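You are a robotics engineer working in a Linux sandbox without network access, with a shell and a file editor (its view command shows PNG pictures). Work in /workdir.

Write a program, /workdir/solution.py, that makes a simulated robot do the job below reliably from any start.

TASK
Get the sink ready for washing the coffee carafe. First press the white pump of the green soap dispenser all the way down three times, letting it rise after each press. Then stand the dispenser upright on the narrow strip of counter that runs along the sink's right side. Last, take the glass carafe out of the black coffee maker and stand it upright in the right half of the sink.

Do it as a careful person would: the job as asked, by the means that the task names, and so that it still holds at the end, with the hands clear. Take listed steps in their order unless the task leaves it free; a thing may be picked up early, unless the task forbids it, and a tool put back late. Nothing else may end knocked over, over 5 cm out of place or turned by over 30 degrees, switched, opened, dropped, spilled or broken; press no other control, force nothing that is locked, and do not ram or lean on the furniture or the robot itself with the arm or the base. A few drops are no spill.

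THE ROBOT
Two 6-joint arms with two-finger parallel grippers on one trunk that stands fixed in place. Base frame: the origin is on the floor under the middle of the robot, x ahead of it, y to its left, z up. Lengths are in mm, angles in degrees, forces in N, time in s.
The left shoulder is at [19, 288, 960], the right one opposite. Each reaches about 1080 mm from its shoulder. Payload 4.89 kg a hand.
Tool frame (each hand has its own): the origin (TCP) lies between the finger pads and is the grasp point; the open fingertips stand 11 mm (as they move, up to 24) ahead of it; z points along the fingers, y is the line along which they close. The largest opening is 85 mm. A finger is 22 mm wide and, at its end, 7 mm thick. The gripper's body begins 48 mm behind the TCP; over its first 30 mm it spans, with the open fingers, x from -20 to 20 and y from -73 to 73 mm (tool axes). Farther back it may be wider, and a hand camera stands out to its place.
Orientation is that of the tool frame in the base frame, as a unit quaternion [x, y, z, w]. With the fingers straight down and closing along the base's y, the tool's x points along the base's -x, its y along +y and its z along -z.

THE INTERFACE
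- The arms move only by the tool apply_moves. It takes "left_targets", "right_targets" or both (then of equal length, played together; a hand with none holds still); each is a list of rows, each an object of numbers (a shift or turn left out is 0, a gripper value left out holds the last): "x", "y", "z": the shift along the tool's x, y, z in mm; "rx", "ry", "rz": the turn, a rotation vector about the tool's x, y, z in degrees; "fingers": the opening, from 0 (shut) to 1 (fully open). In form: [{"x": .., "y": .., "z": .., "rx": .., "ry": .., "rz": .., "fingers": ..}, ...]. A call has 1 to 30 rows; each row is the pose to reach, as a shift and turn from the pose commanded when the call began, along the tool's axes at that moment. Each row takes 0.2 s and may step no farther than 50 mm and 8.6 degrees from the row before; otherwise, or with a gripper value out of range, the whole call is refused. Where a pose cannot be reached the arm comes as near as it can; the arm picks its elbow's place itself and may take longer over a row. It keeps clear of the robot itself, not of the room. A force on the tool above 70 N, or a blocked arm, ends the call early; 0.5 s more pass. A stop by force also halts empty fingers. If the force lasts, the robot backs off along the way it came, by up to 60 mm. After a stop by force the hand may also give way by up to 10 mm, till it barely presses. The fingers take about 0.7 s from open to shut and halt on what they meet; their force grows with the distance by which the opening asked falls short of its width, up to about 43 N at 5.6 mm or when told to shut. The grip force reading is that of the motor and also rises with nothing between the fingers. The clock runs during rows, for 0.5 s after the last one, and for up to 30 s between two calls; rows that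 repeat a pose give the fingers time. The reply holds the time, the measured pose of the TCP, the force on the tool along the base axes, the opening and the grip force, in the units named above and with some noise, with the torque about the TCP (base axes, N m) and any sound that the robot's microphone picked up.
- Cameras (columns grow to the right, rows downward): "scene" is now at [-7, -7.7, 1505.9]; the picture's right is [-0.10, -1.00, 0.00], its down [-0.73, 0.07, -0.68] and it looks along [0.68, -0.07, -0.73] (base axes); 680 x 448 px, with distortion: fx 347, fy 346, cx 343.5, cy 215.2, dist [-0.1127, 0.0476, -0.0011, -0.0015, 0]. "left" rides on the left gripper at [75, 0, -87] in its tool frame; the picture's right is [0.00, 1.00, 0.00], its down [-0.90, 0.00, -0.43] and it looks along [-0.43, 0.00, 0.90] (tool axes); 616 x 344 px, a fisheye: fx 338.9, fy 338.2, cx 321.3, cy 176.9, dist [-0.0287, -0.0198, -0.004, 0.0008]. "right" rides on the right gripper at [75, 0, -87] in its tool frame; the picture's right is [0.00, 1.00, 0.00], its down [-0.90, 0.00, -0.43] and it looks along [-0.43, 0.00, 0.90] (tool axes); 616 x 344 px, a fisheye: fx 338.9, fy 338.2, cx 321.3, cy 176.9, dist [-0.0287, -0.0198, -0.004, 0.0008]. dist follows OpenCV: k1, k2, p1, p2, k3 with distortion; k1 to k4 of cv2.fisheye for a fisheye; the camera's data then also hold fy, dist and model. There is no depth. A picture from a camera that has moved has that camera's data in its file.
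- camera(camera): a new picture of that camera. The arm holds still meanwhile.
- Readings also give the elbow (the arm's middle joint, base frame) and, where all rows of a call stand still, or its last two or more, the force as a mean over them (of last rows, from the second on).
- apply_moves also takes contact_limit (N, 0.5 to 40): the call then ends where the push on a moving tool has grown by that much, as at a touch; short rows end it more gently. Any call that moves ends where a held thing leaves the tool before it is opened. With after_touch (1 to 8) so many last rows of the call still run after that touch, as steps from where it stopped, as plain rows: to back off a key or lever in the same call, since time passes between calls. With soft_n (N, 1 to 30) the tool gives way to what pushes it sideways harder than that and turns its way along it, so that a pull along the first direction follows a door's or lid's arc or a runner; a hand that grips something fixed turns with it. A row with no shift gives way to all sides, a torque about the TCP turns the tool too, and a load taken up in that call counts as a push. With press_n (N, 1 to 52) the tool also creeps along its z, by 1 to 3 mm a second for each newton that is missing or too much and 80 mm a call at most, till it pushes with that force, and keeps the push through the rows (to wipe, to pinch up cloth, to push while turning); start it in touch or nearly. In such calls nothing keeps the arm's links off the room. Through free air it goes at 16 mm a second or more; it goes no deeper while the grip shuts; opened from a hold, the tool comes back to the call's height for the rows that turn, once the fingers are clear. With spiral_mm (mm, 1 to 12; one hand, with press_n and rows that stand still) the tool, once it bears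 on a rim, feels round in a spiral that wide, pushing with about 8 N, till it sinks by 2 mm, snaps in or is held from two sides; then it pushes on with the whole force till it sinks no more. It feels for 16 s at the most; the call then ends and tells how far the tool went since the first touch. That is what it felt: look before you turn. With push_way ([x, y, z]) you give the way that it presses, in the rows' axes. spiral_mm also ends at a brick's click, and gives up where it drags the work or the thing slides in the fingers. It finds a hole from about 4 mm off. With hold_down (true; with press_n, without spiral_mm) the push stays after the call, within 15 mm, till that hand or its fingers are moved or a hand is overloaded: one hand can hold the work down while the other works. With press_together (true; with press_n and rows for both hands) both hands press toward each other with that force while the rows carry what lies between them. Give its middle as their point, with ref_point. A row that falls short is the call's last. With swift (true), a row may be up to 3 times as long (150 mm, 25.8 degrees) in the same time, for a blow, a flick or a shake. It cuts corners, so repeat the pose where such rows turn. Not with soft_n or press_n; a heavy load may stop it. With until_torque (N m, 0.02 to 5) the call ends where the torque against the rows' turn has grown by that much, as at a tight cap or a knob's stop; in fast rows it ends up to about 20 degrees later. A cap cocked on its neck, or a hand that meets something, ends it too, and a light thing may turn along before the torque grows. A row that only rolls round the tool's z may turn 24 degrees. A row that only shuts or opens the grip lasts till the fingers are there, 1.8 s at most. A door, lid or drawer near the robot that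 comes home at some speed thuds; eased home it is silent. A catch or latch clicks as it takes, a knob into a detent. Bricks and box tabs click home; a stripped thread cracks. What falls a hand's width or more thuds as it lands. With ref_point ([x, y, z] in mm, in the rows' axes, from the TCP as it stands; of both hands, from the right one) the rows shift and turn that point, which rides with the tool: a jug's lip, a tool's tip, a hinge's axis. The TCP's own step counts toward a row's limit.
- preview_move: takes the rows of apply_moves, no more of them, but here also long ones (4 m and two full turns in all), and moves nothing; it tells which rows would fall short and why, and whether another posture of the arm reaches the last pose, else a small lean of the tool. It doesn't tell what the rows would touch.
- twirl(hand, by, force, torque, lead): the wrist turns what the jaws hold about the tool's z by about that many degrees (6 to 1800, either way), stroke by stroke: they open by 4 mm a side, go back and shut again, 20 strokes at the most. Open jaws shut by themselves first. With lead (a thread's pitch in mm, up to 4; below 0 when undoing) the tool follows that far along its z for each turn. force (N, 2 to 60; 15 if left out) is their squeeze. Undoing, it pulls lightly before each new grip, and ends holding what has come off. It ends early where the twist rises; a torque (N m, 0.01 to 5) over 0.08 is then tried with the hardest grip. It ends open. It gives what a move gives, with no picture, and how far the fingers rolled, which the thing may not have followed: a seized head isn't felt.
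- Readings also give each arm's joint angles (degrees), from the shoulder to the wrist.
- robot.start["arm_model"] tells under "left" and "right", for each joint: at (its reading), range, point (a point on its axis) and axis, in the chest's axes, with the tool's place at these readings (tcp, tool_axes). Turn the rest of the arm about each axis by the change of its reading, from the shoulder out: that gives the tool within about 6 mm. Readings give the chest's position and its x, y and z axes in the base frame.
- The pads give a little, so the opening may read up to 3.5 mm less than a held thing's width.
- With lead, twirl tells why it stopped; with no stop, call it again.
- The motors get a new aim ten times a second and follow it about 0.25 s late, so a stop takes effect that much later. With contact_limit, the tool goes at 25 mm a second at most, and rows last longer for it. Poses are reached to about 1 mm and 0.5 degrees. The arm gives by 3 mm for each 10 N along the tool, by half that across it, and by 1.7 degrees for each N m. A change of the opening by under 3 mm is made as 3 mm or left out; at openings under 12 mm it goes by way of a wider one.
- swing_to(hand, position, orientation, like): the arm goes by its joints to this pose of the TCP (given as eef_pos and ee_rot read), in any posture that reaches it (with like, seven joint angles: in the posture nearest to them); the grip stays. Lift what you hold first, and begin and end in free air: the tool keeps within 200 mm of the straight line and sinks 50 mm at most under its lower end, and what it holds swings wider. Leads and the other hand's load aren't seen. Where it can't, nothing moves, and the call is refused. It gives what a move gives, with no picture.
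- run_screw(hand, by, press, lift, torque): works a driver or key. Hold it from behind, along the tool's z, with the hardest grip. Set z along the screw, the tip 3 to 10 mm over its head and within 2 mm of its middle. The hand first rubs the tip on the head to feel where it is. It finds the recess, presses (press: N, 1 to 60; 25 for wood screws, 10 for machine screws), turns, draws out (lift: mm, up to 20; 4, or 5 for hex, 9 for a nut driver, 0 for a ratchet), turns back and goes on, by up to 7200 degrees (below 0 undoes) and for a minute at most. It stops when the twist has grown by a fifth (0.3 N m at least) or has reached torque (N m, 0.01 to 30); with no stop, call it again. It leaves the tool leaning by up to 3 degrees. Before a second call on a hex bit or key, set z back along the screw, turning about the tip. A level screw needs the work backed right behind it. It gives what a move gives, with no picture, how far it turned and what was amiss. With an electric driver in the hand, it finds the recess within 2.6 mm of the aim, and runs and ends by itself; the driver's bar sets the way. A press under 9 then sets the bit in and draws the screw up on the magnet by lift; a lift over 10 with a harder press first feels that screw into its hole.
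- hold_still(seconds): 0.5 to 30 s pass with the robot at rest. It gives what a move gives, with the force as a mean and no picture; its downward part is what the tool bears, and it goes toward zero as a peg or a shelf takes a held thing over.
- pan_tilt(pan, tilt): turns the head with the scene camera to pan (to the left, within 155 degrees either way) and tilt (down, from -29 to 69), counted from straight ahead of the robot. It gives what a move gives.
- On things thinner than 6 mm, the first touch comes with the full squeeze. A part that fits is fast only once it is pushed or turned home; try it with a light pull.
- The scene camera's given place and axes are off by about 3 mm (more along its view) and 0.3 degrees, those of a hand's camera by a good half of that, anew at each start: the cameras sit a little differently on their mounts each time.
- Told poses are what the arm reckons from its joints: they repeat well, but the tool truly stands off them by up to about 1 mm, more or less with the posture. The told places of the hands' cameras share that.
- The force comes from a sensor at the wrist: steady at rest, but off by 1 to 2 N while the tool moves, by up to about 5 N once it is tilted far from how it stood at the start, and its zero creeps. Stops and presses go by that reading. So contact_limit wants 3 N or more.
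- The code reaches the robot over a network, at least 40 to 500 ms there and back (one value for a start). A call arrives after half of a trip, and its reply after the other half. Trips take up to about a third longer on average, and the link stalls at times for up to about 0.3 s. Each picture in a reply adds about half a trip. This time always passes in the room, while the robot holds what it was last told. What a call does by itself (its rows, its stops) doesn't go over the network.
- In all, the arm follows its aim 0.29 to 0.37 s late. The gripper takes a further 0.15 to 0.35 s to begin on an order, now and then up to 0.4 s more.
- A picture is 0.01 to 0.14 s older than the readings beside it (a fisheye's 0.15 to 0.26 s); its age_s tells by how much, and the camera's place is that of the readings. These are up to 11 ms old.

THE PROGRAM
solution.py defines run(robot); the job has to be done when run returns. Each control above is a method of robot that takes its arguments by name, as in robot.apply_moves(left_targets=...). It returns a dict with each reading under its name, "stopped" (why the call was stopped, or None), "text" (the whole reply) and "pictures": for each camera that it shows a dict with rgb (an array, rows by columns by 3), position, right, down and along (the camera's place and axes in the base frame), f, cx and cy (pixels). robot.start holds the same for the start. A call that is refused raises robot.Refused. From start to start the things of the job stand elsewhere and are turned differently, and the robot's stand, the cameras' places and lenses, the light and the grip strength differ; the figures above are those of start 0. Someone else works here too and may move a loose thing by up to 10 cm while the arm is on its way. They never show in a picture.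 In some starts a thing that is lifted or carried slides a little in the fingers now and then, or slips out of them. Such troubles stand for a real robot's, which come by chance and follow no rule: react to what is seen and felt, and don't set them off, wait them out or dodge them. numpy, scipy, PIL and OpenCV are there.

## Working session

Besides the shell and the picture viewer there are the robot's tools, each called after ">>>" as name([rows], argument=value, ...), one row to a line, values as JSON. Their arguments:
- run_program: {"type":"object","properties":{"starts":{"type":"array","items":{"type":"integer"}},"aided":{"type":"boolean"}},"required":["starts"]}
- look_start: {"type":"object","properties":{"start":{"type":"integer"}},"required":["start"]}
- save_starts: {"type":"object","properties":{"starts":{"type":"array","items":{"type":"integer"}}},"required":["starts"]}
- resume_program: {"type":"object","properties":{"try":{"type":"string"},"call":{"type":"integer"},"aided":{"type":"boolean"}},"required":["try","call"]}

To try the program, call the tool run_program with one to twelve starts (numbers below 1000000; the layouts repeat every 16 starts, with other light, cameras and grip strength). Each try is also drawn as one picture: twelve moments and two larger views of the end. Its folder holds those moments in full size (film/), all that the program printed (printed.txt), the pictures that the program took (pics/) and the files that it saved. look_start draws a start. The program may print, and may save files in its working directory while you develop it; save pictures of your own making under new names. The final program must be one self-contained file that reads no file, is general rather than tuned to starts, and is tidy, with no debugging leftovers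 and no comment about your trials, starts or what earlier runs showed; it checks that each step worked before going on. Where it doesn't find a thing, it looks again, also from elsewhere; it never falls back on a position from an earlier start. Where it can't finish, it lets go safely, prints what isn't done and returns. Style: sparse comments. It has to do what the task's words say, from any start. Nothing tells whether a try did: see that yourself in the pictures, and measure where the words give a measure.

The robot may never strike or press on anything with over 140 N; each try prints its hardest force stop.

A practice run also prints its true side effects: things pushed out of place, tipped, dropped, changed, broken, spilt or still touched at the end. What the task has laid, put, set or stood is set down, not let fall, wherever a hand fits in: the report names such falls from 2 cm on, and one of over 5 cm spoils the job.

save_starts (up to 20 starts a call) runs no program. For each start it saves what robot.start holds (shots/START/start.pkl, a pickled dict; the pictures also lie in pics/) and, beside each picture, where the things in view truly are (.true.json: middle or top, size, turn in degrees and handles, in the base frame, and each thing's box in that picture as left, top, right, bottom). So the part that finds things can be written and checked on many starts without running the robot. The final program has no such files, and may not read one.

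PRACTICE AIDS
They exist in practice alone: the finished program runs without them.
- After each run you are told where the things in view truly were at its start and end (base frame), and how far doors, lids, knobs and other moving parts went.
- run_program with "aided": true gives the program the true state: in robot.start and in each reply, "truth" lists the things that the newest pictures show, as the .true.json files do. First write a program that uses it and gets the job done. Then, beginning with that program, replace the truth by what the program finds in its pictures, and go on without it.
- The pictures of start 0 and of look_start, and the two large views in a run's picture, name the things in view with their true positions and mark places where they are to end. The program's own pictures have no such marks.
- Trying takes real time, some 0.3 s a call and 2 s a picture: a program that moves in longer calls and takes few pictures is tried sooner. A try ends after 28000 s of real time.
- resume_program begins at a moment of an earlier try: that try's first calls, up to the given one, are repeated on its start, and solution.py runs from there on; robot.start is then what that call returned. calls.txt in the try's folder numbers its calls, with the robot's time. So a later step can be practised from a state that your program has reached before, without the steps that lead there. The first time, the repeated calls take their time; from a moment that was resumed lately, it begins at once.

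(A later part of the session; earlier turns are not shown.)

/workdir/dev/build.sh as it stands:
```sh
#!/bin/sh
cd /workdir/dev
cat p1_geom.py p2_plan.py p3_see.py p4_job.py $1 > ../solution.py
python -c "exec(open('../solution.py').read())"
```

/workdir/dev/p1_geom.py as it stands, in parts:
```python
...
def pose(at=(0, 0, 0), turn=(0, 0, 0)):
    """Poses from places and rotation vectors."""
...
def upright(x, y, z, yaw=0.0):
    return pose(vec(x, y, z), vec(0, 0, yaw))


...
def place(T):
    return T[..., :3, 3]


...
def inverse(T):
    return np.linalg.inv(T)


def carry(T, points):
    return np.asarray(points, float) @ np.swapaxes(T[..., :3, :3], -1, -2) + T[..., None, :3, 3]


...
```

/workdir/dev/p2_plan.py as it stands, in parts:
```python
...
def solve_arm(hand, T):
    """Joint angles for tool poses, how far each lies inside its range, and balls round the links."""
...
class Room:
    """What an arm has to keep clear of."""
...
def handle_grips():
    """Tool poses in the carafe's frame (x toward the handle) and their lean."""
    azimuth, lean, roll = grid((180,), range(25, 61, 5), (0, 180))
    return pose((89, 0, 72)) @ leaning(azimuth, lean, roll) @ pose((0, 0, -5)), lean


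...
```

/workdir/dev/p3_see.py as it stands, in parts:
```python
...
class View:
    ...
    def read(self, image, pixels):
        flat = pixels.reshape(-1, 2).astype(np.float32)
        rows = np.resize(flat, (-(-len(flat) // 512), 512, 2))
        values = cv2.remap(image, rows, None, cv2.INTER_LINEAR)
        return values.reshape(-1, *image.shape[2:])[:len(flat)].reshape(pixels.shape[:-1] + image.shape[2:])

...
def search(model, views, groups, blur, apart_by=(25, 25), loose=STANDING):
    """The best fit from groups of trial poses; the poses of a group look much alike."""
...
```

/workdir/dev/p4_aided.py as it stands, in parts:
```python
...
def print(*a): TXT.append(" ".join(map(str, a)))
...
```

```bash
cd /workdir/dev && cat p4_job.py
```

```text
# ---------------------------------------------------------------- moving

ROW = ("x", "y", "z", "rx", "ry", "rz")
OPEN = 85.0


class Trouble(Exception):
    pass


class OutOfReach(Trouble):
    pass


def eased(corners, step):
    """Poses along the corners, at most a step apart, that start and end gently."""
    corners = np.array(corners)
    distance, angle = apart(corners[:-1], corners[1:])
    marks = np.r_[0, np.cumsum(np.maximum(distance, 6 * angle) + 1e-6)]
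    done, stride, poses = 0.0, 0.0, []
    while done < marks[-1]:
        stride = min(stride + 8, step, max(np.sqrt(16 * (marks[-1] - done)) - 4, 2))
        done = min(done + stride, marks[-1])
        leg = min(np.searchsorted(marks, done), len(marks) - 1) - 1
        share = (done - marks[leg]) / (marks[leg + 1] - marks[leg])
        poses.append(between(corners[leg], corners[leg + 1], [share])[0])
    return np.array(poses + 2 * poses[-1:])


class Arm:
    def __init__(self, robot, hand, room):
        self.robot, self.hand, self.room = robot, hand, room
        self.note(robot.start)
        # The open fingers' place in the picture tells how the camera sits on its mount.
        view = View(robot.start["pictures"][hand])
        fit, quality = refine(OPEN_FINGERS, [view], self.tool, (3, 3, 3, 0, 0, 0), (12, 12, 8, 5, 3, 2.5))
        self.mount_error = -place(inverse(self.tool) @ fit) * (quality > 0.75)

    def note(self, reply):
        self.stopped = reply.get("stopped")
        turn = Rotation.from_quat(reply[self.hand + "_ee_rot"]).as_rotvec(degrees=True)
        self.tool = pose(reply[self.hand + "_eef_pos"], turn)
        self.opening = reply[self.hand + "_opening"]
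        self.push_up = reply[self.hand + "_force"][2]
        self.room.things[self.hand] = arm_balls(self.hand, self.tool, self.opening)

    def send(self, poses, opening=None, **options):
        D = inverse(self.tool) @ poses
        rows = [dict(zip(ROW, map(float, row))) for row in np.column_stack([place(D), turn_of(D)])]
        if opening is not None:
            rows = [dict(row, fingers=opening / OPEN) for row in rows]
        self.note(self.robot.apply_moves(**{self.hand + "_targets": rows}, **options))
        return not self.stopped

    def follow(self, corners, step=40.0, opening=None, **options):
        poses = eased([self.tool, *corners], step)
        for part in np.array_split(poses, -(-len(poses) // 26)):
            if not self.send(part, opening, **options):
                return False
            distance, angle = apart(self.tool, part[-1])
            if distance > 9 or angle > 1.8:
                return False
        return True

    def travel(self, goal, opening):
        corners = self.room.route(self.hand, self.tool, goal, max(opening, self.opening))
        return corners is not None and self.follow(corners, opening=opening)

    def grip(self, opening):
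        self.send(np.array([self.tool] * 3), opening)

    def wait(self, seconds):
        self.note(self.robot.hold_still(seconds=seconds))

    def view(self, picture=None):
        picture = picture or self.robot.camera(camera=self.hand)["pictures"][self.hand]
        view = View(picture, self.tool[:3, :3] @ self.mount_error)
        view.hide_fingers(self.tool, self.opening)
        return view

    def winding(self, poses):
        return winding(self.hand, self.tool, poses)

    def go_to_best(self, poses, cost, opening, enough):
        merit = self.room.merit(self.hand, [poses], opening, enough=enough)
        cost = cost + 0.01 * apart(self.tool, poses)[0] + 0.05 * self.winding(poses)
        score = np.where(merit > 5, merit - cost, -np.inf)
        return any(score[k] > -np.inf and self.travel(poses[k], opening) for k in np.argsort(-score)[:4])

    def aim_camera(self, target, pitch, distance, azimuths, used):
        """Turns the hand's camera on the target, away from the places already used."""
        azimuth, more, farther = grid(azimuths, (-10, 0, 10, 20, 30), (0, 0.2, 0.45))
        cameras = backed(pose(target) @ leaning(azimuth, pitch + more), distance * (1 + farther))
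        cost = 0.4 * np.abs(more) + 40 * farther
        for camera in used:
            cost += 60 * np.exp(-(norm(place(cameras) - camera) / 120) ** 2)
        return self.go_to_best(cameras @ inverse(HAND_CAMERA), cost, OPEN, 50)

    def tuck_in(self):
        x, y, z, azimuth = grid(range(50, 401, 50), range(300, 701, 80), (1100, 1175, 1250), (0, 30, 60))
        side = SIDE[self.hand]
        poses = pose(vec(x, side * y, z)) @ leaning(side * azimuth, 0)
        if not self.go_to_best(poses, 0.2 * norm(vec(x, y, z) - [200, 560, 1175]), OPEN, 100):
            raise Trouble("the %s arm can't be put out of the way" % self.hand)


# ---------------------------------------------------------------- the two things

class Thing:
    """pose is where it was last seen or left; sure, whether it has stayed there since a look."""

    def __init__(self, room):
        self.room, self.pose, self.sure = room, None, False

    def settle(self, T, sure):
        self.pose, self.sure = T, sure
        self.room.things[self.name] = moved_balls(T, self.solid)

    def in_kitchen(self):
        return place(inverse(self.room.kitchen) @ self.pose)

    def load(self, grip):
        """Its balls in the tool's frame, with room for sagging in the fingers."""
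        sagged = self.solid[self.solid[:, 2] < 30]
        sagged[:, 2] -= 20 + 0.25 * norm(sagged[:, :2] - place(grip)[:2])
        return moved_balls(inverse(grip), np.vstack([self.solid, sagged]))

    def outlook(self, target):
        return 20, 340, range(-90, 91, 15)

    def way_out(self):
        return [raised(self.pose, 20), raised(self.pose, 55)]


class Dispenser(Thing):
    name, shape, solid = "dispenser", DISPENSER, DISPENSER_BALLS
    opening, widths, approach, way_in, faintest = 64.0, (27.0, 36.0), 70.0, (55,), 0.15
    haunts = [(50, 260, SINK_FLOOR), (50, 450, SINK_FLOOR), (50, 0, COUNTER)]

    def find(self, view):
        return find_dispenser(view, self.room.kitchen)

    def grips(self):
        G, lean, fit = collar_grips()
        return G, 0.15 * lean - 4 * np.minimum(fit, 3.5)

    def goals(self):
        x, yaw = grid((60, 80, 100), range(0, 360, 10))
        return self.room.kitchen @ upright(x, -3, COUNTER, yaw), -0.1 * x

    def leave(self, tool):
        return backed(tool, self.approach)

    def arrived(self):
        x, y, z = self.in_kitchen()
        return abs(x) < 140 and abs(y + 3) < 25 and abs(z - COUNTER) < 5


class Carafe(Thing):
    name, shape, solid = "carafe", CARAFE, CARAFE_BALLS
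    opening, widths, approach, way_in, faintest = 45.0, (9.0, 18.0), 60.0, (205, 135, 70), 0.45
    haunts = [(50, 260, SINK_FLOOR), (50, 0, COUNTER), (150, -350, COUNTER)]

    def find(self, view):
        x, y = grid(range(-30, 31, 4), range(-30, 31, 4))
        fit = find_carafe(view, carry(self.room.machine, vec(x, y, HOT_PLATE - COUNTER)), 4)
        if fit[1] > 0.55:
            return fit
        return find_carafe(view, standing_places(self.room.kitchen, 7), 7)

    def in_machine(self, at):
        return norm(at - carry(self.room.machine, [[0, 0, HOT_PLATE - COUNTER]])[0]) < 50

    def outlook(self, target):
        if self.in_machine(target):
            return 60, 320, yaw_of(self.room.machine) + np.arange(120, 271, 15)
        return 30, 380, range(-90, 91, 15)

    def grips(self):
        H, lean = handle_grips()
        return H, 0.2 * lean

    def goals(self):
        x, y, yaw = grid(range(0, 131, 20), (205, 224, 243), range(0, 360, 10))
        return self.room.kitchen @ upright(x, y, SINK_FLOOR, yaw), 0.03 * np.hypot(x - 60, 3 * (y - 224))

    def way_out(self):
        if not self.in_machine(place(self.pose)):
            return super().way_out()
        handle = yaw_of(inverse(self.room.machine) @ self.pose)
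        way = np.radians(yaw_of(self.room.machine) + np.clip(handle, -65, 65))
        out = pose(135 * vec(np.cos(way), np.sin(way), 0)) @ self.pose
        return [raised(self.pose, 10), raised(out, 10), raised(out, 35)]

    def leave(self, tool):
        in_sink = (place(tool)[..., 2] < COUNTER)[..., None, None]
        return np.where(in_sink, raised(tool, 110), backed(tool, self.approach))

    def arrived(self):
        x, y, z = self.in_kitchen()
        return abs(x - 60) < 105 and abs(y - 224) < 45 and abs(z - SINK_FLOOR) < 5


# ---------------------------------------------------------------- the job

PRESSES, FULL_PRESS, HOVER = 3, 20.0, 15.0
EMPTY, BORNE = 4.0, 2.3


def sameness(grips, tried):
    """A cost for grips much like those that were tried in vain."""
    return sum(8 * (apart(grips, T)[1] < 15) for T in tried)


class Job:
    def __init__(self, robot):
        self.robot, self.room = robot, Room()
        self.arm, self.idle = Arm(robot, "left", self.room), Arm(robot, "right", self.room)
        self.dispenser, self.carafe = Dispenser(self.room), Carafe(self.room)
        self.hand_views = [arm.view(robot.start["pictures"][arm.hand]) for arm in (self.arm, self.idle)]
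        self.scene_views = [self.scene(robot.start["pictures"]["scene"])]
        self.held, self.presses = None, 0

    def scene(self, picture=None):
        view = View(picture or self.robot.camera(camera="scene")["pictures"]["scene"])
        for hand in SIDE:
            view.hide_balls(self.room.things[hand])
        return view

    def look_round(self, find, enough, what):
        for pan in (0, 40, -40, None):
            T, quality = find(self.hand_views + self.scene_views)
            if quality > enough:
                return T
            if pan is not None:
                self.robot.pan_tilt(pan=pan, tilt=42)
                self.scene_views.append(self.scene())
        raise Trouble("the %s wasn't found" % what)

    def survey(self):
        room = self.room
        room.kitchen = self.look_round(find_kitchen, 0.42, "sink")
        machine, quality = find_machine(self.hand_views + self.scene_views, room.kitchen)
        room.machine = machine if quality > 0.5 else None
        self.idle.tuck_in()
        self.scene_views.append(self.scene())
        room.machine = self.look_round(lambda views: find_machine(views, room.kitchen), 0.5, "coffee maker")
        self.carafe.settle(raised(room.machine, HOT_PLATE - COUNTER), False)
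        self.glimpse(self.dispenser, self.scene_views[-1])

    def glimpse(self, thing, view):
        T, quality = thing.find(view)
        if quality > 0.65:
            thing.settle(T, False)
        return quality > 0.65

    def refit_room(self, view):
        room = self.room
        self.hand_views.append(view)
        room.kitchen = refine(KITCHEN, self.hand_views[:5], room.kitchen, (8, 8, 0, 0, 0, 0.5),
                              (4, 3, 2.5), pivot=(0, 200, COUNTER))[0]

    def locate(self, thing):
        """Looks where the thing is thought to be, then from elsewhere and at other places."""
        used, haunts = [], itertools.cycle(carry(self.room.kitchen, thing.haunts))
        hunch = thing.pose is not None
        for attempt in range(8):
            target = place(thing.pose) if hunch else next(haunts)
            if self.arm.aim_camera(target + 70 * UP, *thing.outlook(target), used):
                view = self.arm.view()
                used.append(view.position)
                self.refit_room(view)
                T, quality = thing.find(view)
                if quality > 0.55:
                    thing.settle(T, view.shows(view.project(carry(T, thing.solid[:, :3]))).mean() > 0.8)
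                    if thing.sure:
                        return
                    hunch = True
                    continue
            hunch = self.glimpse(thing, self.scene()) or (hunch and attempt == 0)
        raise Trouble("the %s wasn't found standing" % thing.name)

    def still_there(self, thing):
        """A close look that trims the thing's place, or finds that it has gone."""
        T, quality = find_again(thing.shape, self.arm.view(), thing.pose)
        thing.sure = quality > thing.faintest and apart(T, thing.pose)[0] < 8
        if thing.sure or quality > 0.5:
            thing.settle(T, thing.sure)
        return thing.sure

    def pump(self):
        arm, thing, tried = self.arm, self.dispenser, []
        touches, lean = pump_touches()
        for _ in range(7):
            if not thing.sure:
                self.locate(thing)
            on_top = pose(place(raised(thing.pose, PUMP_TOP))) @ touches
            path = [raised(on_top, -16), raised(on_top, HOVER), backed(raised(on_top, HOVER), 50)]
            merit = self.room.merit(arm.hand, path, 0, ignore=[thing.name])
            cost = 0.25 * lean + 0.05 * arm.winding(on_top) + sameness(touches, tried)
            best = np.where(merit > 0, merit - cost, -np.inf).argmax()
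            if merit[best] <= 0:
                raise OutOfReach("the pump is out of reach")
            tried.append(touches[best])
            if not (arm.travel(path[-1][best], 0) and self.still_there(thing)):
                continue
            while self.presses < PRESSES and self.press(touches[best]):
                self.presses += 1
            arm.follow([backed(arm.tool, 50)], 20)
            if self.presses == PRESSES:
                return
            thing.sure = False
        raise Trouble("the pump was pressed %d times" % self.presses)

    def press(self, touch):
        """One press, down to where the pump stops giving, and time for it to rise."""
        arm = self.arm

        def over_pump(height):
            return pose(place(raised(self.dispenser.pose, PUMP_TOP + height))) @ touch

        if not (arm.follow([over_pump(HOVER)], 5, contact_limit=5) and self.still_there(self.dispenser)):
            return False
        free = arm.push_up
        arm.follow([over_pump(HOVER / 2), over_pump(-PUMP_TRAVEL)], 5, contact_limit=FULL_PRESS)
        for _ in range(10):
            sunk = place(over_pump(0))[2] - place(arm.tool)[2]
            if arm.push_up - free > FULL_PRESS or sunk > PUMP_TRAVEL + 8:
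                break
            arm.follow([raised(arm.tool, -3)], 3)
        pressed = arm.push_up - free > FULL_PRESS and abs(sunk - PUMP_TRAVEL) < 6
        arm.follow([over_pump(HOVER + 10)], 8)
        for _ in range(5):
            arm.wait(2.0)
            if not pump_is_down(arm.view(), self.dispenser.pose):
                return pressed
        raise Trouble("the pump doesn't rise")

    def plan(self, thing, tried):
        """A grip, a goal that this grip can serve, and the way there."""
        room, hand, own = self.room, self.arm.hand, [thing.name]
        (grips, grip_cost), (goals, goal_cost), out = thing.grips(), thing.goals(), thing.way_out()
        held = thing.pose @ grips
        taking = room.merit(hand, [backed(held, thing.approach), held, *(T @ grips for T in out)],
                            thing.opening, ignore=own)
        grip_cost = grip_cost + 0.03 * self.arm.winding(held) + sameness(grips, tried)
        options = []
        for k in np.argsort(grip_cost - taking):
            if taking[k] > 0 and len(options) < 30:
                put = goals @ grips[k]
                merit = room.merit(hand, [put, thing.leave(put), *(raised(put, h) for h in thing.way_in)],
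                                   thing.opening, ignore=own)
                cost = grip_cost[k] + goal_cost + 0.04 * winding(hand, held[k], put)
                value = np.where(merit > 0, (merit + np.minimum(merit, taking[k])) / 2 - cost, -np.inf)
                if merit.max() > 0:
                    options.append((value.max(), k, value.argmax()))
        for _, k, j in sorted(options, reverse=True)[:10]:
            way_in = [raised(goals[j] @ grips[k], h) for h in thing.way_in]
            way = room.route(hand, out[-1] @ grips[k], way_in[0], thing.widths[1], thing.load(grips[k]), own)
            if way is not None:
                return grips[k], goals[j], way + way_in[1:]
        raise OutOfReach("there is no way to move the " + thing.name)

    def holds(self, thing):
        return thing.widths[0] < self.arm.opening < thing.widths[1]

    def take(self, thing, grip):
        arm = self.arm
        if not (arm.travel(backed(thing.pose @ grip, thing.approach), thing.opening) and self.still_there(thing)):
            return False
        held = thing.pose @ grip
        if arm.follow([backed(held, thing.approach - 10), held], 5, contact_limit=6) and self.still_there(thing):
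            arm.grip(0)
            if self.holds(thing):
                self.held = thing
                return True
        self.release(thing)
        return False

    def release(self, thing):
        arm = self.arm
        if self.held:
            arm.grip(arm.opening + 3)
        arm.grip(thing.opening)
        self.held, thing.sure = None, False
        arm.follow([thing.leave(arm.tool)], 5, contact_limit=10)

    def convey(self, corners, step, **options):
        """Follows the corners with a load, going on if it has merely slid in the fingers."""
        arm = self.arm
        for _ in range(4):
            poses, width = eased([arm.tool, *corners], 5), arm.opening
            arrived = arm.follow(corners, step, **options)
            if arm.stopped:
                arm.grip(0)
            if arm.opening < EMPTY:
                self.held = None
                return False
            if arrived or abs(arm.opening - width) < 2:
                return arrived
            corners = poses[min(apart(poses, arm.tool)[0].argmin() + 1, len(poses) - 1):]
        return False

    def set_down(self, height):
        """Lowers the load until its weight is borne, which should happen with the tool at this height."""
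        arm = self.arm

        def tool_at(z):
            return raised(arm.tool, z - place(arm.tool)[2])

        arm.wait(0.5)
        hanging = arm.push_up
        arm.follow([tool_at(height - 20)], 2.5, contact_limit=4)
        if self.holds(self.held) and 3 < place(arm.tool)[2] - height < 45:
            # It may have tipped in the fingers and touch with one edge; a light push rights it.
            arm.follow([tool_at(height - 2)], 2, contact_limit=7)
        for _ in range(8):
            arm.wait(1.0)
            if arm.push_up - hanging > BORNE or arm.opening < EMPTY:
                return True
            arm.follow([raised(arm.tool, -1)], 2)
        return False

    def shift(self, thing):
        arm, tried = self.arm, []
        for _ in range(7):
            if not thing.sure:
                self.locate(thing)
            if thing.arrived():
                return
            grip, goal, way = self.plan(thing, tried)
            tried.append(grip)
            if not self.take(thing, grip):
                continue
            out = [T @ grip for T in thing.way_out()]
            if not (self.convey(out, 5, contact_limit=10) and self.convey(way, 25)):
                goal = thing.pose
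                if self.held:
                    poses = eased([*out, *way], 5)
                    self.convey(poses[apart(poses, arm.tool)[0].argmin()::-1], 10)
            if not self.held:
                goal = self.room.landing(arm.tool @ inverse(grip))
            elif not self.set_down(place(goal @ grip)[2]):
                raise Trouble("nothing bears the " + thing.name)
            thing.settle(goal, False)
            self.release(thing)
        raise Trouble("the %s wouldn't stay where it belongs" % thing.name)

    def recheck(self):
        self.dispenser.sure = False
        self.shift(self.dispenser)

    def with_either_arm(self, step):
        try:
            step()
        except OutOfReach:
            self.arm.tuck_in()
            self.arm, self.idle = self.idle, self.arm
            self.dispenser.sure = self.carafe.sure = False
            step()

    def let_go(self):
        """Stands a held thing on what is under it, and takes the hand away."""
        with contextlib.suppress(self.robot.Refused):
            if self.held and self.set_down(SINK_FLOOR):
                self.release(self.held)


def run(robot):
    job = Job(robot)
    steps = [("press the pump three times", job.pump),
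             ("stand the dispenser on the strip", lambda: job.shift(job.dispenser)),
             ("stand the carafe in the sink", lambda: job.shift(job.carafe)),
             ("check that the dispenser still stands on the strip", job.recheck)]
    try:
        job.survey()
        while steps:
            job.with_either_arm(steps[0][1])
            steps.pop(0)
        print("Done.")
    except (Trouble, robot.Refused) as trouble:
        job.let_go()
        print("Stopped: %s. Not done: %s." % (trouble, "; ".join(name for name, _ in steps)))
```

```bash
cd /workdir/dev; cat p5_debug.py; cat inject.sh; ls /workdir; ls /workdir/*/ | head -80
```

```text
import pickle, time, traceback
TXT, LOG, STATE = [], [], {}
def say(*a): TXT.append(" ".join(map(str, a)))
def kpose(job, T):
    D = inverse(job.room.kitchen) @ T
    return f"{place(D)} yaw {yaw_of(D):.1f}"
def wrap(cls, name, after=None):
    f = getattr(cls, name)
    def g(self, *a, **k):
        STATE["d"] = STATE.get("d", 0) + 1
        t = time.process_time()
        if cls is Job: STATE["tag"] = name; STATE["job"] = self
        try: r = f(self, *a, **k)
        finally: STATE["d"] -= 1
        say(" " * STATE["d"] + name, after(self, r, *a) if after else r, f"({time.process_time() - t:.1f}s)")
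        return r
    setattr(cls, name, g)
def truth_of(name):
    t = STATE.get("truth", {}).get(name)
    return "" if t is None else f"[{t['centre']} yaw {t.get('yaw')} tilt {t.get('tilt')} {t.get('foot_top_z', t.get('now'))}]"
NAMES = {"dispenser": "soap dispenser", "carafe": "coffee carafe"}
def seen(job, r, thing, *a):
    return f"{thing.name} {r} " + ("" if thing.pose is None else f"{place(thing.pose)} {yaw_of(thing.pose):.0f} K {kpose(job, thing.pose)} {truth_of(NAMES[thing.name])}")
for n in ("locate", "still_there", "take", "shift", "glimpse", "release"): wrap(Job, n, seen)
wrap(Job, "set_down")
wrap(Job, "survey", lambda j, r: f"K {place(j.room.kitchen)} {yaw_of(j.room.kitchen):.1f} M {kpose(j, j.room.machine)} mount {j.arm.mount_error}")
wrap(Job, "press"); wrap(Job, "pump"); wrap(Job, "convey")
def planned(j, r, thing, tried):
    g, goal, way = r
    m = lambda T: j.room.merit(j.arm.hand, [T[None]], thing.opening, ignore=[thing.name], enough=99)[0].round()
    T = eased([thing.way_out()[-1] @ g, *way], 10)
    gap, slack = j.room.clearance(j.arm.hand, T, thing.widths[1], thing.load(g), [thing.name])
    return f"lean {180 - tilt_of(g):.0f} at {place(g)} goal {kpose(j, goal)} merit {m(thing.pose @ g)} {m(goal @ g)} way gap {gap.min():.0f} slack {slack.min():.0f}"
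wrap(Job, "plan", planned)
wrap(Room, "route", lambda s, r, *a: None if r is None else len(r))
for c in (Dispenser, Carafe): wrap(c, "find", lambda s, r, *a: f"q {r[1]:.2f}")
_again = find_again
def find_again(*a):
    r = _again(*a); say("      again q %.2f shift %s" % (r[1], place(r[0]) - place(a[2]))); return r
_fk, _fm = find_kitchen, find_machine
def find_kitchen(*a):
    r = _fk(*a); say("      kitchen q %.2f" % r[1]); return r
def find_machine(*a):
    r = _fm(*a); say("      machine q %.2f" % r[1]); return r
_view = Arm.view
def view(self, picture=None):
    v = _view(self, picture)
    LOG.append(dict(n=len(LOG), hand=self.hand, pic=v.picture, truth=STATE.get("last"), tool=self.tool, opening=self.opening, tag=STATE.get("tag", "start"), shift=self.tool[:3, :3] @ self.mount_error))
    say("      picture", len(LOG) - 1)
    return v
Arm.view = view
class Spy:
    def __init__(self, robot): self.r = robot; self.start = robot.start; self.Refused = robot.Refused; self.keys = set(); self.n = 0
    def __getattr__(self, name):
        def call(**k):
            r = getattr(self.r, name)(**k); self.n += 1
            STATE["last"] = r.get("truth")
            for t in r.get("truth") or []: STATE.setdefault("truth", {})[t["name"]] = t
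            for key in r:
                if key not in self.keys: self.keys.add(key); STATE.setdefault("keys", []).append(key)
            if name in ("apply_moves", "hold_still"):
                h = "right" if "right_targets" in k else "left" if "left_targets" in k or "job" not in STATE else STATE["job"].arm.hand
                extra = [l for l in r["text"].split("\n") if not l.startswith(("left", "right", "t:", "chest", "head", "stopped"))]
                job = STATE.get("job"); tr = ""
                if job and job.held: tr = truth_of(NAMES[job.held.name])
                if STATE.get("tag") in ("press", "still_there") and r[h + "_opening"] < 3: tr = truth_of("soap dispenser pump").split("None ")[-1]
                say(f"        #{self.n} t {r['t']} {h[0]} n{len(k.get(h + '_targets', []))} cl {k.get('contact_limit', '-')} at {np.array(r[h + '_eef_pos'])} F {np.array(r[h + '_force'])} o {r[h + '_opening']}", tr, ("STOP " + r["stopped"][:110]) if r["stopped"] else "", extra or "")
            return r
        return call
_run = run
def run(robot):
    np.set_printoptions(precision=1, suppress=True)
    try: _run(Spy(robot))
    except Exception: say(traceback.format_exc()); print(traceback.format_exc()[-600:])
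    finally:
        say(STATE.get("keys"))
        open("log.txt", "w").write("\n".join(TXT) + "\n")
        pickle.dump(LOG, open("log.pkl", "wb"))
#!/bin/sh
./build.sh p5_debug.py; echo "SCENARIOS = $1" >> ../solution.py; cat p6_inject.py >> ../solution.py
dev
pics
runs
shots
solution.py
start0
tab.py
/workdir/dev/:
base.py
brief.py
build.sh
cal.py
cover.py
dbg.py
dev.py
ex1.py
ex2.py
inject.sh
move0.py
moved.py
p1_geom.py
p2_plan.py
p3_see.py
p4_aided.py
p4_job.py
p4_job.v1
p4_job.v2
p5_debug.py
p6_inject.py
plantest.py
probe1.py
probe2.py
sheet.py
t1.py
t10.py
t11.py
t12.py
t13.py
t14.py
t15.py
t16.py
t17.py
t18.py
t19.py
t2.py
t20.py
t21.py
t22.py
t23.py
t3.py
t4.py
t5.py
t6.py
t7.py
t8.py
t9.py
util.py

/workdir/pics/:
o.png
o2.png
sc0.png
sc1.png
sc2.png
sc3.png

/workdir/runs/:
002_start1
003_start2
004_start2
005_start2
006_start0
006_start1
006_start11
006_start13
006_start14
006_start3
006_start5
006_start7
007_start11
007_start13
007_start4
008_start16
008_start17
008_start18
008_start19
```

```bash
cd /workdir/runs/018_start27 && ls . film && grep -n "" log.txt | sed -n '/#6[0-9] /,$p' | cut -c1-220 | head -70; cat printed.txt
```

```text
.:
calls.txt
film
film.png
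log.pkl
log.txt
pics
printed.txt
solution.py

film:
00_0s.png
01_17s.png
02_34s.png
03_51s.png
04_61s.png
05_79s.png
06_90s.png
07_109s.png
08_123s.png
09_148s.png
10_169s.png
11_201s.png
103:        #60 t 139.7 r n15 cl - at [ 591.4 -354.9 1111.5] F [-1.  -1.8  2. ] o 85.1   
104:      picture 13
105:  find q 0.85 (0.6s)
106: locate carafe None [ 728.6 -467.3  942. ] 138 K [ 215.9 -278.7  942. ] yaw -177.1 [[716.0, -454.0, 997.0] yaw 138.0 tilt 0 [942.0, 1053.0]] (0.6s)
107:  route 4 (0.6s)
108: plan lean 40 at [92.2 -0.  75.8] goal [120. 224. 760.] yaw -160.0 merit 27.0 8.0 way gap 16 slack 12 (1.1s)
109:  route 1 (0.0s)
110:        #62 t 144.1 r n8 cl - at [ 632.1 -379.8 1064.2] F [-1.7 -1.9  2. ] o 45.2   
111:      picture 14
112:      again q 0.92 shift [0.2 0.  0. ]
113:  still_there carafe True [ 728.8 -467.2  942. ] 138 K [ 216.  -278.5  942. ] yaw -177.2 [[716.0, -454.0, 997.0] yaw 138.0 tilt 0 [942.0, 1053.0]] (0.2s)
114:        #64 t 148.5 r n15 cl 6 at [ 660.3 -405.3 1018.3] F [-1.5 -1.4  1.9] o 45.2   
115:      picture 15
116:      again q 0.86 shift [ 0.6 -0.1  0. ]
117:  still_there carafe True [ 729.4 -467.3  942. ] 138 K [ 216.5 -278.2  942. ] yaw -177.1 [[716.0, -454.0, 997.0] yaw 138.0 tilt 0 [942.0, 1053.0]] (0.1s)
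118:        #66 t 151.0 r n3 cl - at [ 660.3 -405.3 1018.4] F [-1.3 -1.5  1.8] o 14.1   
119: take carafe True [ 729.4 -467.3  942. ] 138 K [ 216.5 -278.2  942. ] yaw -177.1 [[716.0, -454.0, 997.0] yaw 139.0 tilt 0 [942.0, 1053.0]] (0.3s)
120:        #67 t 155.7 r n19 cl 10 at [ 598.1 -347.5 1027.6] F [-1.2 -2.3 -0.6] o 14.1 [[653.0, -397.0, 1004.0] yaw 138.0 tilt 2 [947.0, 1062.0]]  
121:        #68 t 160.2 r n18 cl 10 at [ 560.7 -314.8 1052.4] F [-1.6 -1.7 -0.9] o 14.1 [[616.0, -364.0, 1029.0] yaw 139.0 tilt 2 [971.0, 1087.0]]  
122: convey True (0.0s)
123:        #69 t 164.7 r n18 cl - at [ 755.1  -37.9 1129.3] F [-1.8 -1.7 -0.3] o 14.1 [[826.0, -59.0, 1105.0] yaw 164.0 tilt 3 [1046.0, 1164.0]]  
124:        #70 t 169.1 r n18 cl - at [932.9  -5.3 905.1] F [-1.2 -1.3 -0.1] o 14.1 [[1000.0, -35.0, 880.0] yaw 156.0 tilt 4 [820.0, 940.0]]  
125: convey True (0.0s)
126:        #71 t 170.3 r n0 cl - at [932.8  -5.3 905.1] F [-1.5 -1.4 -0.2] o 14.1 [[1000.0, -35.0, 880.0] yaw 156.0 tilt 4 [819.0, 940.0]]  
127:        #72 t 175.0 r n19 cl 4 at [932.9  -4.9 857.7] F [-1.4 -1.4  0. ] o 14.1 [[1000.0, -35.0, 832.0] yaw 156.0 tilt 4 [771.0, 893.0]]  
128:        #73 t 177.6 r n19 cl 4 at [932.6  -5.  842.2] F [-2.  -1.5 -1.2] o 14.1 [[1000.0, -35.0, 820.0] yaw 156.0 tilt 1 [764.0, 877.0]] STOP stopped in row 9 (right hand): the force on the tool changed by as much as
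129:        #74 t 179.8 r n7 cl 7 at [932.6  -4.9 836.1] F [-2.  -0.9  5.4] o 14.1 [[1000.0, -35.0, 815.0] yaw 156.0 tilt 0 [760.0, 871.0]]  ['the right forearm leant on something, up to 5 N']
130:        #75 t 181.5 r n0 cl - at [932.6  -4.9 836.1] F [-1.8 -0.7  5.3] o 14.1 [[1000.0, -35.0, 815.0] yaw 156.0 tilt 0 [760.0, 871.0]]  
131: set_down True (0.0s)
132:        #76 t 183.8 r n3 cl - at [932.6  -5.  836.1] F [-1.7 -1.5  2.2] o 17.3 [[1000.0, -35.0, 815.0] yaw 156.0 tilt 0 [760.0, 871.0]]  
133:        #77 t 185.9 r n3 cl - at [932.6  -5.  836.1] F [-1.6 -1.8  2.3] o 45.2 [[1000.0, -35.0, 815.0] yaw 156.0 tilt 0 [760.0, 871.0]]  
134:        #78 t 191.8 r n25 cl 10 at [933.7  -5.6 944.4] F [-1.7 -1.9  1.4] o 45.2   
135: release carafe None [1016.9  -44.4  760. ] 155 K [120. 224. 760.] yaw -160.0 [[1000.0, -35.0, 815.0] yaw 156.0 tilt 0 [760.0, 871.0]] (0.0s)
136:  route 1 (0.0s)
137:        #79 t 194.7 r n10 cl - at [ 836.9    4.1 1026.4] F [-1.3 -0.6  0.7] o 85.1   
138:      picture 16
139:  find q 0.98 (1.6s)
140: locate carafe None [1016.   -44.4  760. ] 155 K [119.4 223.4 760. ] yaw -159.4 [[1000.0, -35.0, 815.0] yaw 156.0 tilt 0 [760.0, 871.0]] (1.6s)
141:shift carafe None [1016.   -44.4  760. ] 155 K [119.4 223.4 760. ] yaw -159.4 [[1000.0, -35.0, 815.0] yaw 156.0 tilt 0 [760.0, 871.0]] (3.7s)
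142:  route 1 (0.0s)
143:        #81 t 200.5 r n15 cl - at [ 636.3 -134.2 1193.9] F [-0.8 -0.3  0.8] o 85.1   
144:      picture 17
145:  find q 0.95 (0.6s)
146: locate dispenser None [ 837.3 -188.5  910. ] -43 K [ 95.2  -4.9 910. ] yaw 1.7 [[841.0, -188.0, 978.0] yaw 137.0 tilt 0 [910.0, 1047.0]] (0.7s)
147:shift dispenser None [ 837.3 -188.5  910. ] -43 K [ 95.2  -4.9 910. ] yaw 1.7 [[841.0, -188.0, 978.0] yaw 137.0 tilt 0 [910.0, 1047.0]] (0.7s)
148:['stopped', 'text', 't', 'left_eef_pos', 'left_ee_rot', 'left_force', 'left_mean force', 'left_wrist_torque', 'left_opening', 'left_finger_force', 'left_joint angles', 'left_elbow', 'right_eef_pos', 'right_ee_rot', '
Done.
```

```bash
cd /workdir/dev && cat p6_inject.py; cat sheet.py; cat brief.py; cat cover.py
```

```text
TAB = np.array([[941.0, 96.0], [940.0, 81.0], [582.0, 716.0], [683.0, 736.0], [915.0, 67.0], [563.0, 704.0], [642.0, 620.0], [757.0, 750.0], [684.0, 665.0], [587.0, 651.0], [572.0, 681.0], [964.0, -22.0], [895.0, 71.0], [957.0, 4.0], [1022.0, 139.0], [931.0, 93.0]])
SCEN = dict(SCENARIOS)
def once(cls, name, cond, before=None, after=None):
    f = getattr(cls, name); done = []
    def g(self, *a, **k):
        hit = not done and cond(self, *a)
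        if hit:
            done.append(1); say("!! inject", name)
            if before: before(self, *a)
        r = f(self, *a, **k)
        if hit and after: r = after(self, r, *a)
        return r
    setattr(cls, name, g)
def offset(job, thing, dx, dy, yaw=0):
    d = job.room.kitchen[:3, :3] @ [dx, dy, 0]
    thing.settle(pose(d) @ thing.pose @ upright(0, 0, 0, yaw), True)
def throw(e): raise e
_run2 = run
def run(robot):
    c = [t for t in robot.start["truth"] if t["name"] == "soap dispenser"][0]["centre"][:2]
    for s in SCEN[int(norm(TAB - c).argmin())].split():
        if s == "swap": once(Job, "pump", lambda j: True, lambda j: throw(OutOfReach("test")))
        if s == "moved1": once(Job, "locate", lambda j, t: t.name == "dispenser", after=lambda j, r, t: offset(j, t, 40, 85, 40))
        if s == "moved2": once(Job, "plan", lambda j, t, _: t.name == "dispenser", lambda j, t, _: offset(j, t, 45, 30, 30))
        if s == "moved3": once(Job, "plan", lambda j, t, _: t.name == "carafe", lambda j, t, _: offset(j, t, -8, 8, -15))
        if s == "miss": once(Job, "set_down", lambda j, h: j.held.name == "dispenser", lambda j, h: j.arm.follow([pose(j.room.kitchen[:3, :3] @ [-90, -35, 0]) @ j.arm.tool], 10))
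        if s == "blind": once(Job, "look_round", lambda j, *a: True, lambda j, *a: (STATE.update(hv=j.hand_views[:]), [v.hidden.fill(1) for v in j.hand_views + j.scene_views]))
        if s == "drop1":
            def d1(j, corners, step):
                a = j.arm; a.follow([raised(a.tool, 12)], 4); a.grip(a.opening + 3); a.grip(60); a.follow([corners[-1]], 5); a.grip(0)
            once(Job, "convey", lambda j, *a: j.held.name == "dispenser", d1)
        if s == "drop2":
            def d2(j, corners, step):
                a = j.arm; a.follow([pose(j.room.kitchen[:3, :3] @ [0, 0, -62]) @ a.tool], 4, contact_limit=4); a.grip(a.opening + 3); a.grip(45); a.follow([raised(a.tool, 70)], 5); a.grip(0)
            once(Job, "convey", lambda j, c, step: j.held.name == "carafe" and step == 25, d2)
        if s == "block":
            def b(j, r, corners, step): return False
            once(Job, "convey", lambda j, c, step: j.held.name == "carafe" and step == 25, after=b)
        if s == "quit": once(Job, "convey", lambda j, c, step: j.held.name == "carafe" and step == 25, after=lambda j, r, *a: throw(Trouble("test")))
    _run2(robot)
import sys,pickle,glob
from util import *
ims=[]
for run,idx in zip(sys.argv[1::2],sys.argv[2::2]):
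    L=pickle.load(open(glob.glob(f'/workdir/runs/{run}/log.pkl')[0],'rb'))
    for i in eval(idx):
        e=L[i]; im=(255*(e['pic']['rgb'][::-1,::-1]/255.)**0.75).astype(np.uint8)[:,98:498].copy()
        cv2.putText(im,f"{run} {i} {e['tag']}",(5,335),0,0.6,(255,255,0),2); ims.append(im)
save('o',grid(ims,3))
import sys,glob,re
for f in sorted(glob.glob(f'/workdir/runs/{int(sys.argv[1]):03d}_*/log.txt')):
    L=open(f).read().split('\n')
    q=[float(m) for l in L for m in re.findall(r'find q ([\d.]+)',l)]
    a=[float(m) for l in L for m in re.findall(r'again q ([\d.]+)',l)]
    tilt=max([int(m) for l in L for m in re.findall(r'tilt (\d+)',l)]+[0])
    print('==',f.split('/')[-2],'kitchen/machine',[l.split()[-1] for l in L if re.match(r'\s+(kitchen|machine) q',l)],'find',q,'again min',min(a,default=None),'tilt',tilt)
    for l in L:
        s=l.strip()
        if s.startswith('plan'): print('   ',re.sub(r'\s+',' ',s)[:130])
        elif ' False' in s or 'route None' in s or 'Traceback' in s or 'Error' in s or ('STOP' in s and 'changed by' not in s) or s.endswith("']") and s.startswith('#'): print('  !',re.sub(r'\s+',' ',s)[:230])
from dev import *
from multiprocessing import Pool
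class FakeArm(Arm):
    hand='left'
    def __init__(s): pass
def one(seed):
    rng=np.random.default_rng(seed)
    u,v,h=rng.choice([-530,-580,-630]),rng.choice([-415,-465,-515]),rng.choice([0,45])
    room=Room(); room.kitchen=K=inverse(upright(u,v,0,h)); room.machine=K@upright(219,-280,910,118)
    room.things['right']=arm_balls('right',pose((200,-620,1175))@leaning(-30,0),85)
    j=Job.__new__(Job); j.room=room; j.arm=FakeArm(); d=j.dispenser=Dispenser(room); c=j.carafe=Carafe(room)
    c.settle(K@upright(219,-279,942,183),True)
    while True:
        x,y,yaw=rng.uniform(-110,230),rng.uniform(110,YMAX),rng.uniform(0,360)
        T=upright(x,y,760,yaw)
        if basin_gap(carry(T,ring(40,25,10))).min()>3: break
    d.settle(K@T,True)
    touches,lean=pump_touches()
    on_top = pose(place(raised(d.pose, PUMP_TOP))) @ touches
    path = [raised(on_top, -16), raised(on_top, HOVER), backed(raised(on_top, HOVER), 50)]
    merit = room.merit('left', path, 0, ignore=[d.name]); k=np.where(merit>0,merit-0.25*lean,-np.inf).argmax()
    j.arm.tool=path[-1][k]; res=[int(u),int(v),int(h),round(x),round(y),round(yaw),'pump',round(merit.max())]
    try:
        g,goal,way=j.plan(d,[]); res+=['disp',round(room.merit('left',[(d.pose@g)[None]],64,ignore=[d.name])[0])]
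        assert room.route('left',j.arm.tool,backed(d.pose@g,70),64) is not None,res
        d.settle(goal,True); j.arm.tool=backed(goal@g,70)
        g,goal,way=j.plan(c,[]); T=eased([c.way_out()[-1]@g,*way],10)
        res+=['carafe',round(room.clearance('left',T,18,c.load(g),[c.name])[0].min())]
    except Trouble as t: res+=['FAIL',str(t)]
    return res
YMAX=float(sys.argv[2])
with Pool(2) as p: R=p.map(one,range(int(sys.argv[1])))
bad=[r for r in R if 'FAIL' in r or r[7]<=0]
print(len(R),'bad',len(bad))
for r in sorted(bad,key=lambda r:r[4]): print(r)
print('carafe way gap',np.percentile([r[-1] for r in R if 'FAIL' not in r],[0,10,50]))
```

```bash
cd /workdir/dev && cat dev.py; grep -n "survey" ../runs/018_start27/log.txt | cut -c1-200; python - <<'E'
from dev import *
import pickle
np.set_printoptions(precision=1,suppress=True)
import re
L=open('/workdir/runs/018_start27/log.txt').read()
m=re.search(r'survey K \[(.*?)\] (\S+) M \[(.*?)\] yaw (\S+)',L)
k=np.array(m.group(1).split(),float); K=upright(*k,float(m.group(2)))
mm=np.array(m.group(3).split(),float); M=K@upright(*mm,float(m.group(4)))
room=Room(); room.kitchen=K; room.machine=M
H,lean=handle_grips()
for g,l in zip(H,lean):
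    if l!=40: continue
    put=K@upright(120,224,760,-160)@g
    q,slack,c,r=solve_arm('right',put)
    print(place(put),q,slack)
    gap=room.gap(c)-r
    print(gap)
    i=gap.argmin(); print(i,carry(inverse(K),c[i][None]),r[i])
    print(carry(inverse(K),c))
E
```

```text
import json,pickle,glob,time,os,sys
exec(''.join(open('/workdir/dev/'+f).read() for f in ('p1_geom.py','p2_plan.py','p3_see.py','p4_job.py')))
from util import truth,start,save,loadpic
from util import grid as sheet
np.set_printoptions(precision=1,suppress=True,linewidth=200)
def ktrue(s):
    t=truth(s%16)['sink counter']; return upright(*t['top'][:2],0,t['yaw']+90)
def logs(pat):
    for f in sorted(glob.glob(f'/workdir/runs/{pat}/log.pkl')):
        s=int(f.split('_start')[1].split('/')[0])
        for e in pickle.load(open(f,'rb')):
            e['s']=s; e['run']=f.split('/')[-2]; yield e
_M={}
def mount(s,h):
    if (s,h) not in _M:
        st=start(s); T=tool_of(st,h)
        F,q=refine(OPEN_FINGERS,[View(st['pictures'][h])],T,(3,3,3,0,0,0),(12,12,8,5,3,2.5))
        _M[s,h]=-place(inverse(T)@F)
    return _M[s,h]
def hview(e):
    v=View(e['pic'],e['shift'] if 'shift' in e else e['tool'][:3,:3]@mount(e['s'],e['hand']))
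    if e.get('tool') is not None: v.hide_fingers(e['tool'],e['opening'])
    return v
def tpose(e,name):
    for t in e['truth'] or []:
        if t['name']==name:
            if name=='soap dispenser': return upright(*t['centre'][:2],t['foot_top_z'][0],t['yaw']+180),t['tilt']
            return upright(*t['centre'][:2],t['foot_top_z'][0],t['yaw'])@pose((-20.5,0,0)),t['tilt']
    return None,None
def draw(model,view,T,k=2,crop=None,flip=True):
    im=cv2.resize((255*(view.picture['rgb']/255.)**0.7).astype(np.uint8),None,fx=k,fy=k,interpolation=cv2.INTER_CUBIC)
    h=cv2.resize(view.hidden,None,fx=k,fy=k,interpolation=0)>0; im[h,2]=im[h,2]//2+100
    P,n,off,st=matches(view,model.outline(T,view),T,2.5)
    uv=view.project(carry(T,P))
    for p,o,s in zip(uv,off,st):
        cv2.circle(im,tuple(int(round(x)) for x in (p+.5)*k-.5),1,(0,255,255) if s>.5 and abs(o)<1.5 else (255,0,0),-1)
    if crop and len(uv):
        c=((uv.min(0)+uv.max(0))/2*k).astype(int); x=np.clip(c[0]-crop[0]//2,0,im.shape[1]-crop[0]); y=np.clip(c[1]-crop[1]//2,0,im.shape[0]-crop[1])
        x,y=max(x,0),max(y,0); im=im[y:y+crop[1],x:x+crop[0]]
    return (im[::-1,::-1] if flip and view.picture['model']=='fisheye' else im).copy()
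def tool_of(st,h): return pose(st[h+'_eef_pos'],Rotation.from_quat(st[h+'_ee_rot']).as_rotvec(degrees=True))
def startviews(s):
    st=start(s); vs={k:View(p,tool_of(st,k)[:3,:3]@mount(s,k) if k in SIDE else 0) for k,p in st['pictures'].items()}
    for h in SIDE:
        vs['scene'].hide_balls(arm_balls(h,tool_of(st,h),85)); vs[h].hide_fingers(tool_of(st,h),85)
    return vs
10:survey K [ 774.7 -118.6    0. ] -45.2 M [ 223. -276.  910.] yaw 126.6 mount [-1.1  1.2  1.6] (5.8s)
[934.8  -6.6 835.8] [ 24.4  72.1  35.2 135.9 119.3  42. ] 29.220121378102974
[  7.9  28.2  48.5  17.4  17.4  17.4  17.4 215.2 190.1 163.7 117.2  75.9  46.9  30.1  13.4 225.  227.2 203.8 138.  128.8 139.7 170.8 217.1 226.2]
0 [[-149.6   40.5  963.9]] 43.0
[[-149.6   40.5  963.9]
 [-136.6   75.5  984.2]
 [-123.6  110.4 1004.5]
 [-106.    43.   973.4]
 [ -72.6   30.5  973.4]
 [ -39.2   18.1  973.4]
 [  -5.7    5.6  973.4]
 [-155.1 -338.  1090.4]
 [-136.4 -287.9 1073.7]
 [-117.8 -237.8 1056.9]
 [ -99.1 -187.7 1040.2]
 [ -80.5 -137.6 1023.5]
 [ -61.8  -87.6 1006.8]
 [ -43.1  -37.5  990.1]
 [ -24.5   12.6  973.4]
 [-289.1 -288.1 1090.4]
 [-225.8 -311.6 1090.4]
 [-162.6 -335.2 1090.4]
 [-419.1 -671.3  960. ]
 [-390.8 -595.5  986.1]
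 [-362.6 -519.7 1012.1]
 [-334.3 -443.9 1038.2]
 [-306.1 -368.1 1064.3]
 [-277.8 -292.3 1090.4]]
[934.8  -6.6 835.8] [  24.4   72.1   35.2  135.9  119.3 -138. ] 29.220121378102974
[  7.9  28.2  48.5  17.4  17.4  17.4  17.4 215.2 190.1 163.7 117.2  75.9  46.9  30.1  13.4 225.  227.2 203.8 138.  128.8 139.7 170.8 217.1 226.2]
0 [[-149.6   40.5  963.9]] 43.0
[[-149.6   40.5  963.9]
 [-136.6   75.5  984.2]
 [-123.6  110.4 1004.5]
 [-106.    43.   973.4]
 [ -72.6   30.5  973.4]
 [ -39.2   18.1  973.4]
 [  -5.7    5.6  973.4]
 [-155.1 -338.  1090.4]
 [-136.4 -287.9 1073.7]
 [-117.8 -237.8 1056.9]
 [ -99.1 -187.7 1040.2]
 [ -80.5 -137.6 1023.5]
 [ -61.8  -87.6 1006.8]
 [ -43.1  -37.5  990.1]
 [ -24.5   12.6  973.4]
 [-289.1 -288.1 1090.4]
 [-225.8 -311.6 1090.4]
 [-162.6 -335.2 1090.4]
 [-419.1 -671.3  960. ]
 [-390.8 -595.5  986.1]
 [-362.6 -519.7 1012.1]
 [-334.3 -443.9 1038.2]
 [-306.1 -368.1 1064.3]
 [-277.8 -292.3 1090.4]]
```

View /workdir/runs/018_start27/film.png

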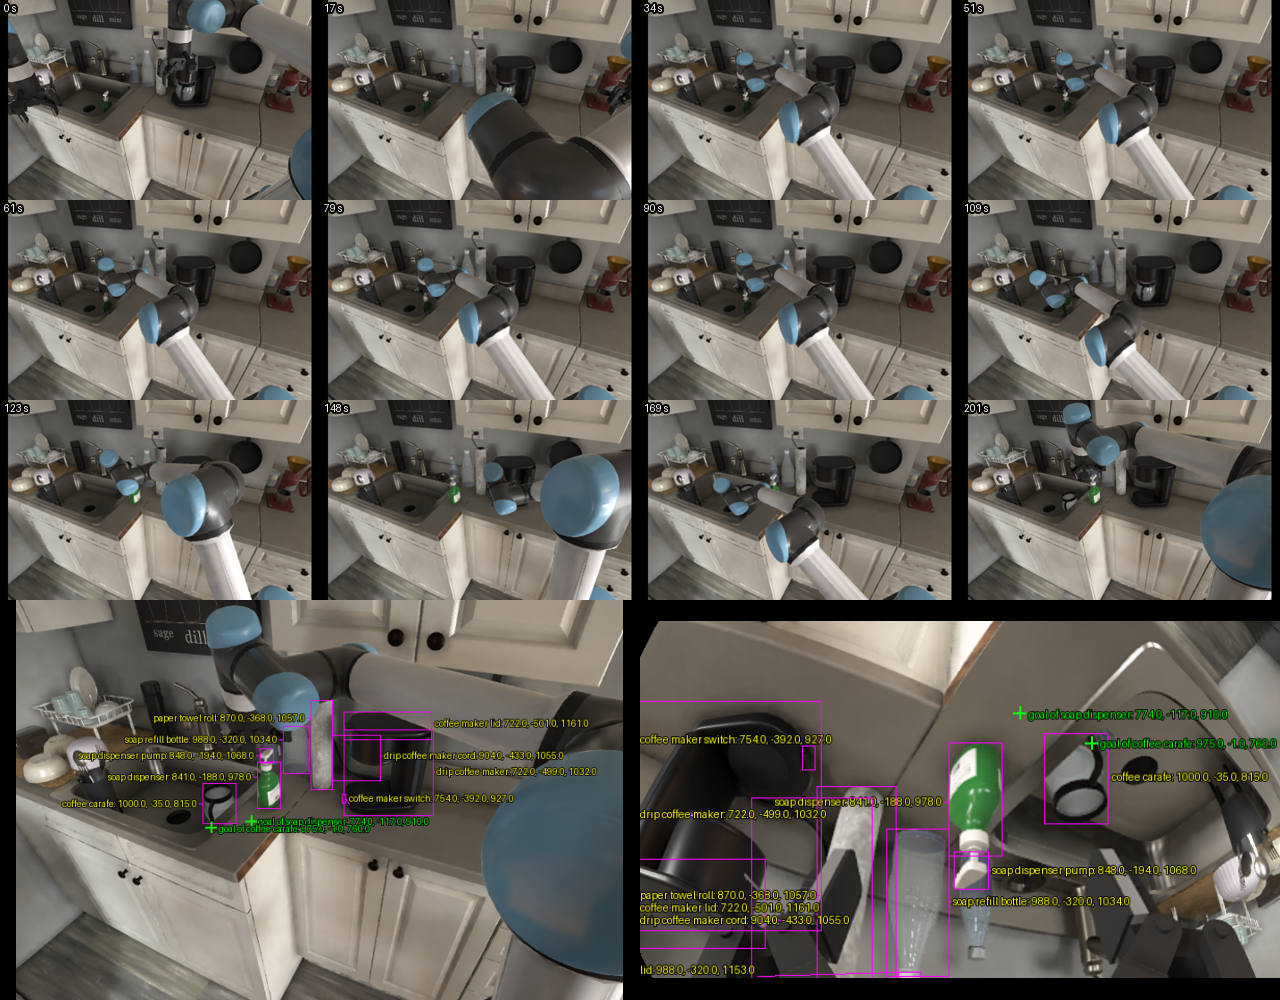

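```bash
cd /workdir/dev && sed -n '70,80p' ../runs/018_start27/calls.txt | cut -c1-200; cat > probe3.py <<'E'

def run(robot):
    np.set_printoptions(precision=1, suppress=True)
    s = robot.start
    T = pose(s["right_eef_pos"], Rotation.from_quat(s["right_ee_rot"]).as_rotvec(degrees=True))
    print("joints", s["right_joint angles"], "elbow", s["right_elbow"])
    q, slack, c, r = solve_arm("right", T)
    print("model", q, "knuckle", c[0], c[14], "elbow", c[7], c[17])
    robot.camera(camera="scene")
    for dz in (0, 2, 2, 2, 2, -2, -2, -2, -2, -2):
        d = T[:3, :3].T @ [0, 0, dz]
        row = dict(x=float(d[0]), y=float(d[1]), z=float(d[2]))
        r = robot.apply_moves(right_targets=[row] * 3)
        print(r["right_eef_pos"], r["right_force"], [l for l in r["text"].split("\n") if "lean" in l])
E
./build.sh probe3.py
```

```text
70 169.1 s apply_moves
71 170.3 s hold_still
72 175.0 s apply_moves
73 177.6 s apply_moves
74 179.8 s apply_moves
75 181.5 s hold_still
76 183.8 s apply_moves
77 185.9 s apply_moves
78 191.8 s apply_moves
79 194.7 s apply_moves
80 194.9 s camera
```

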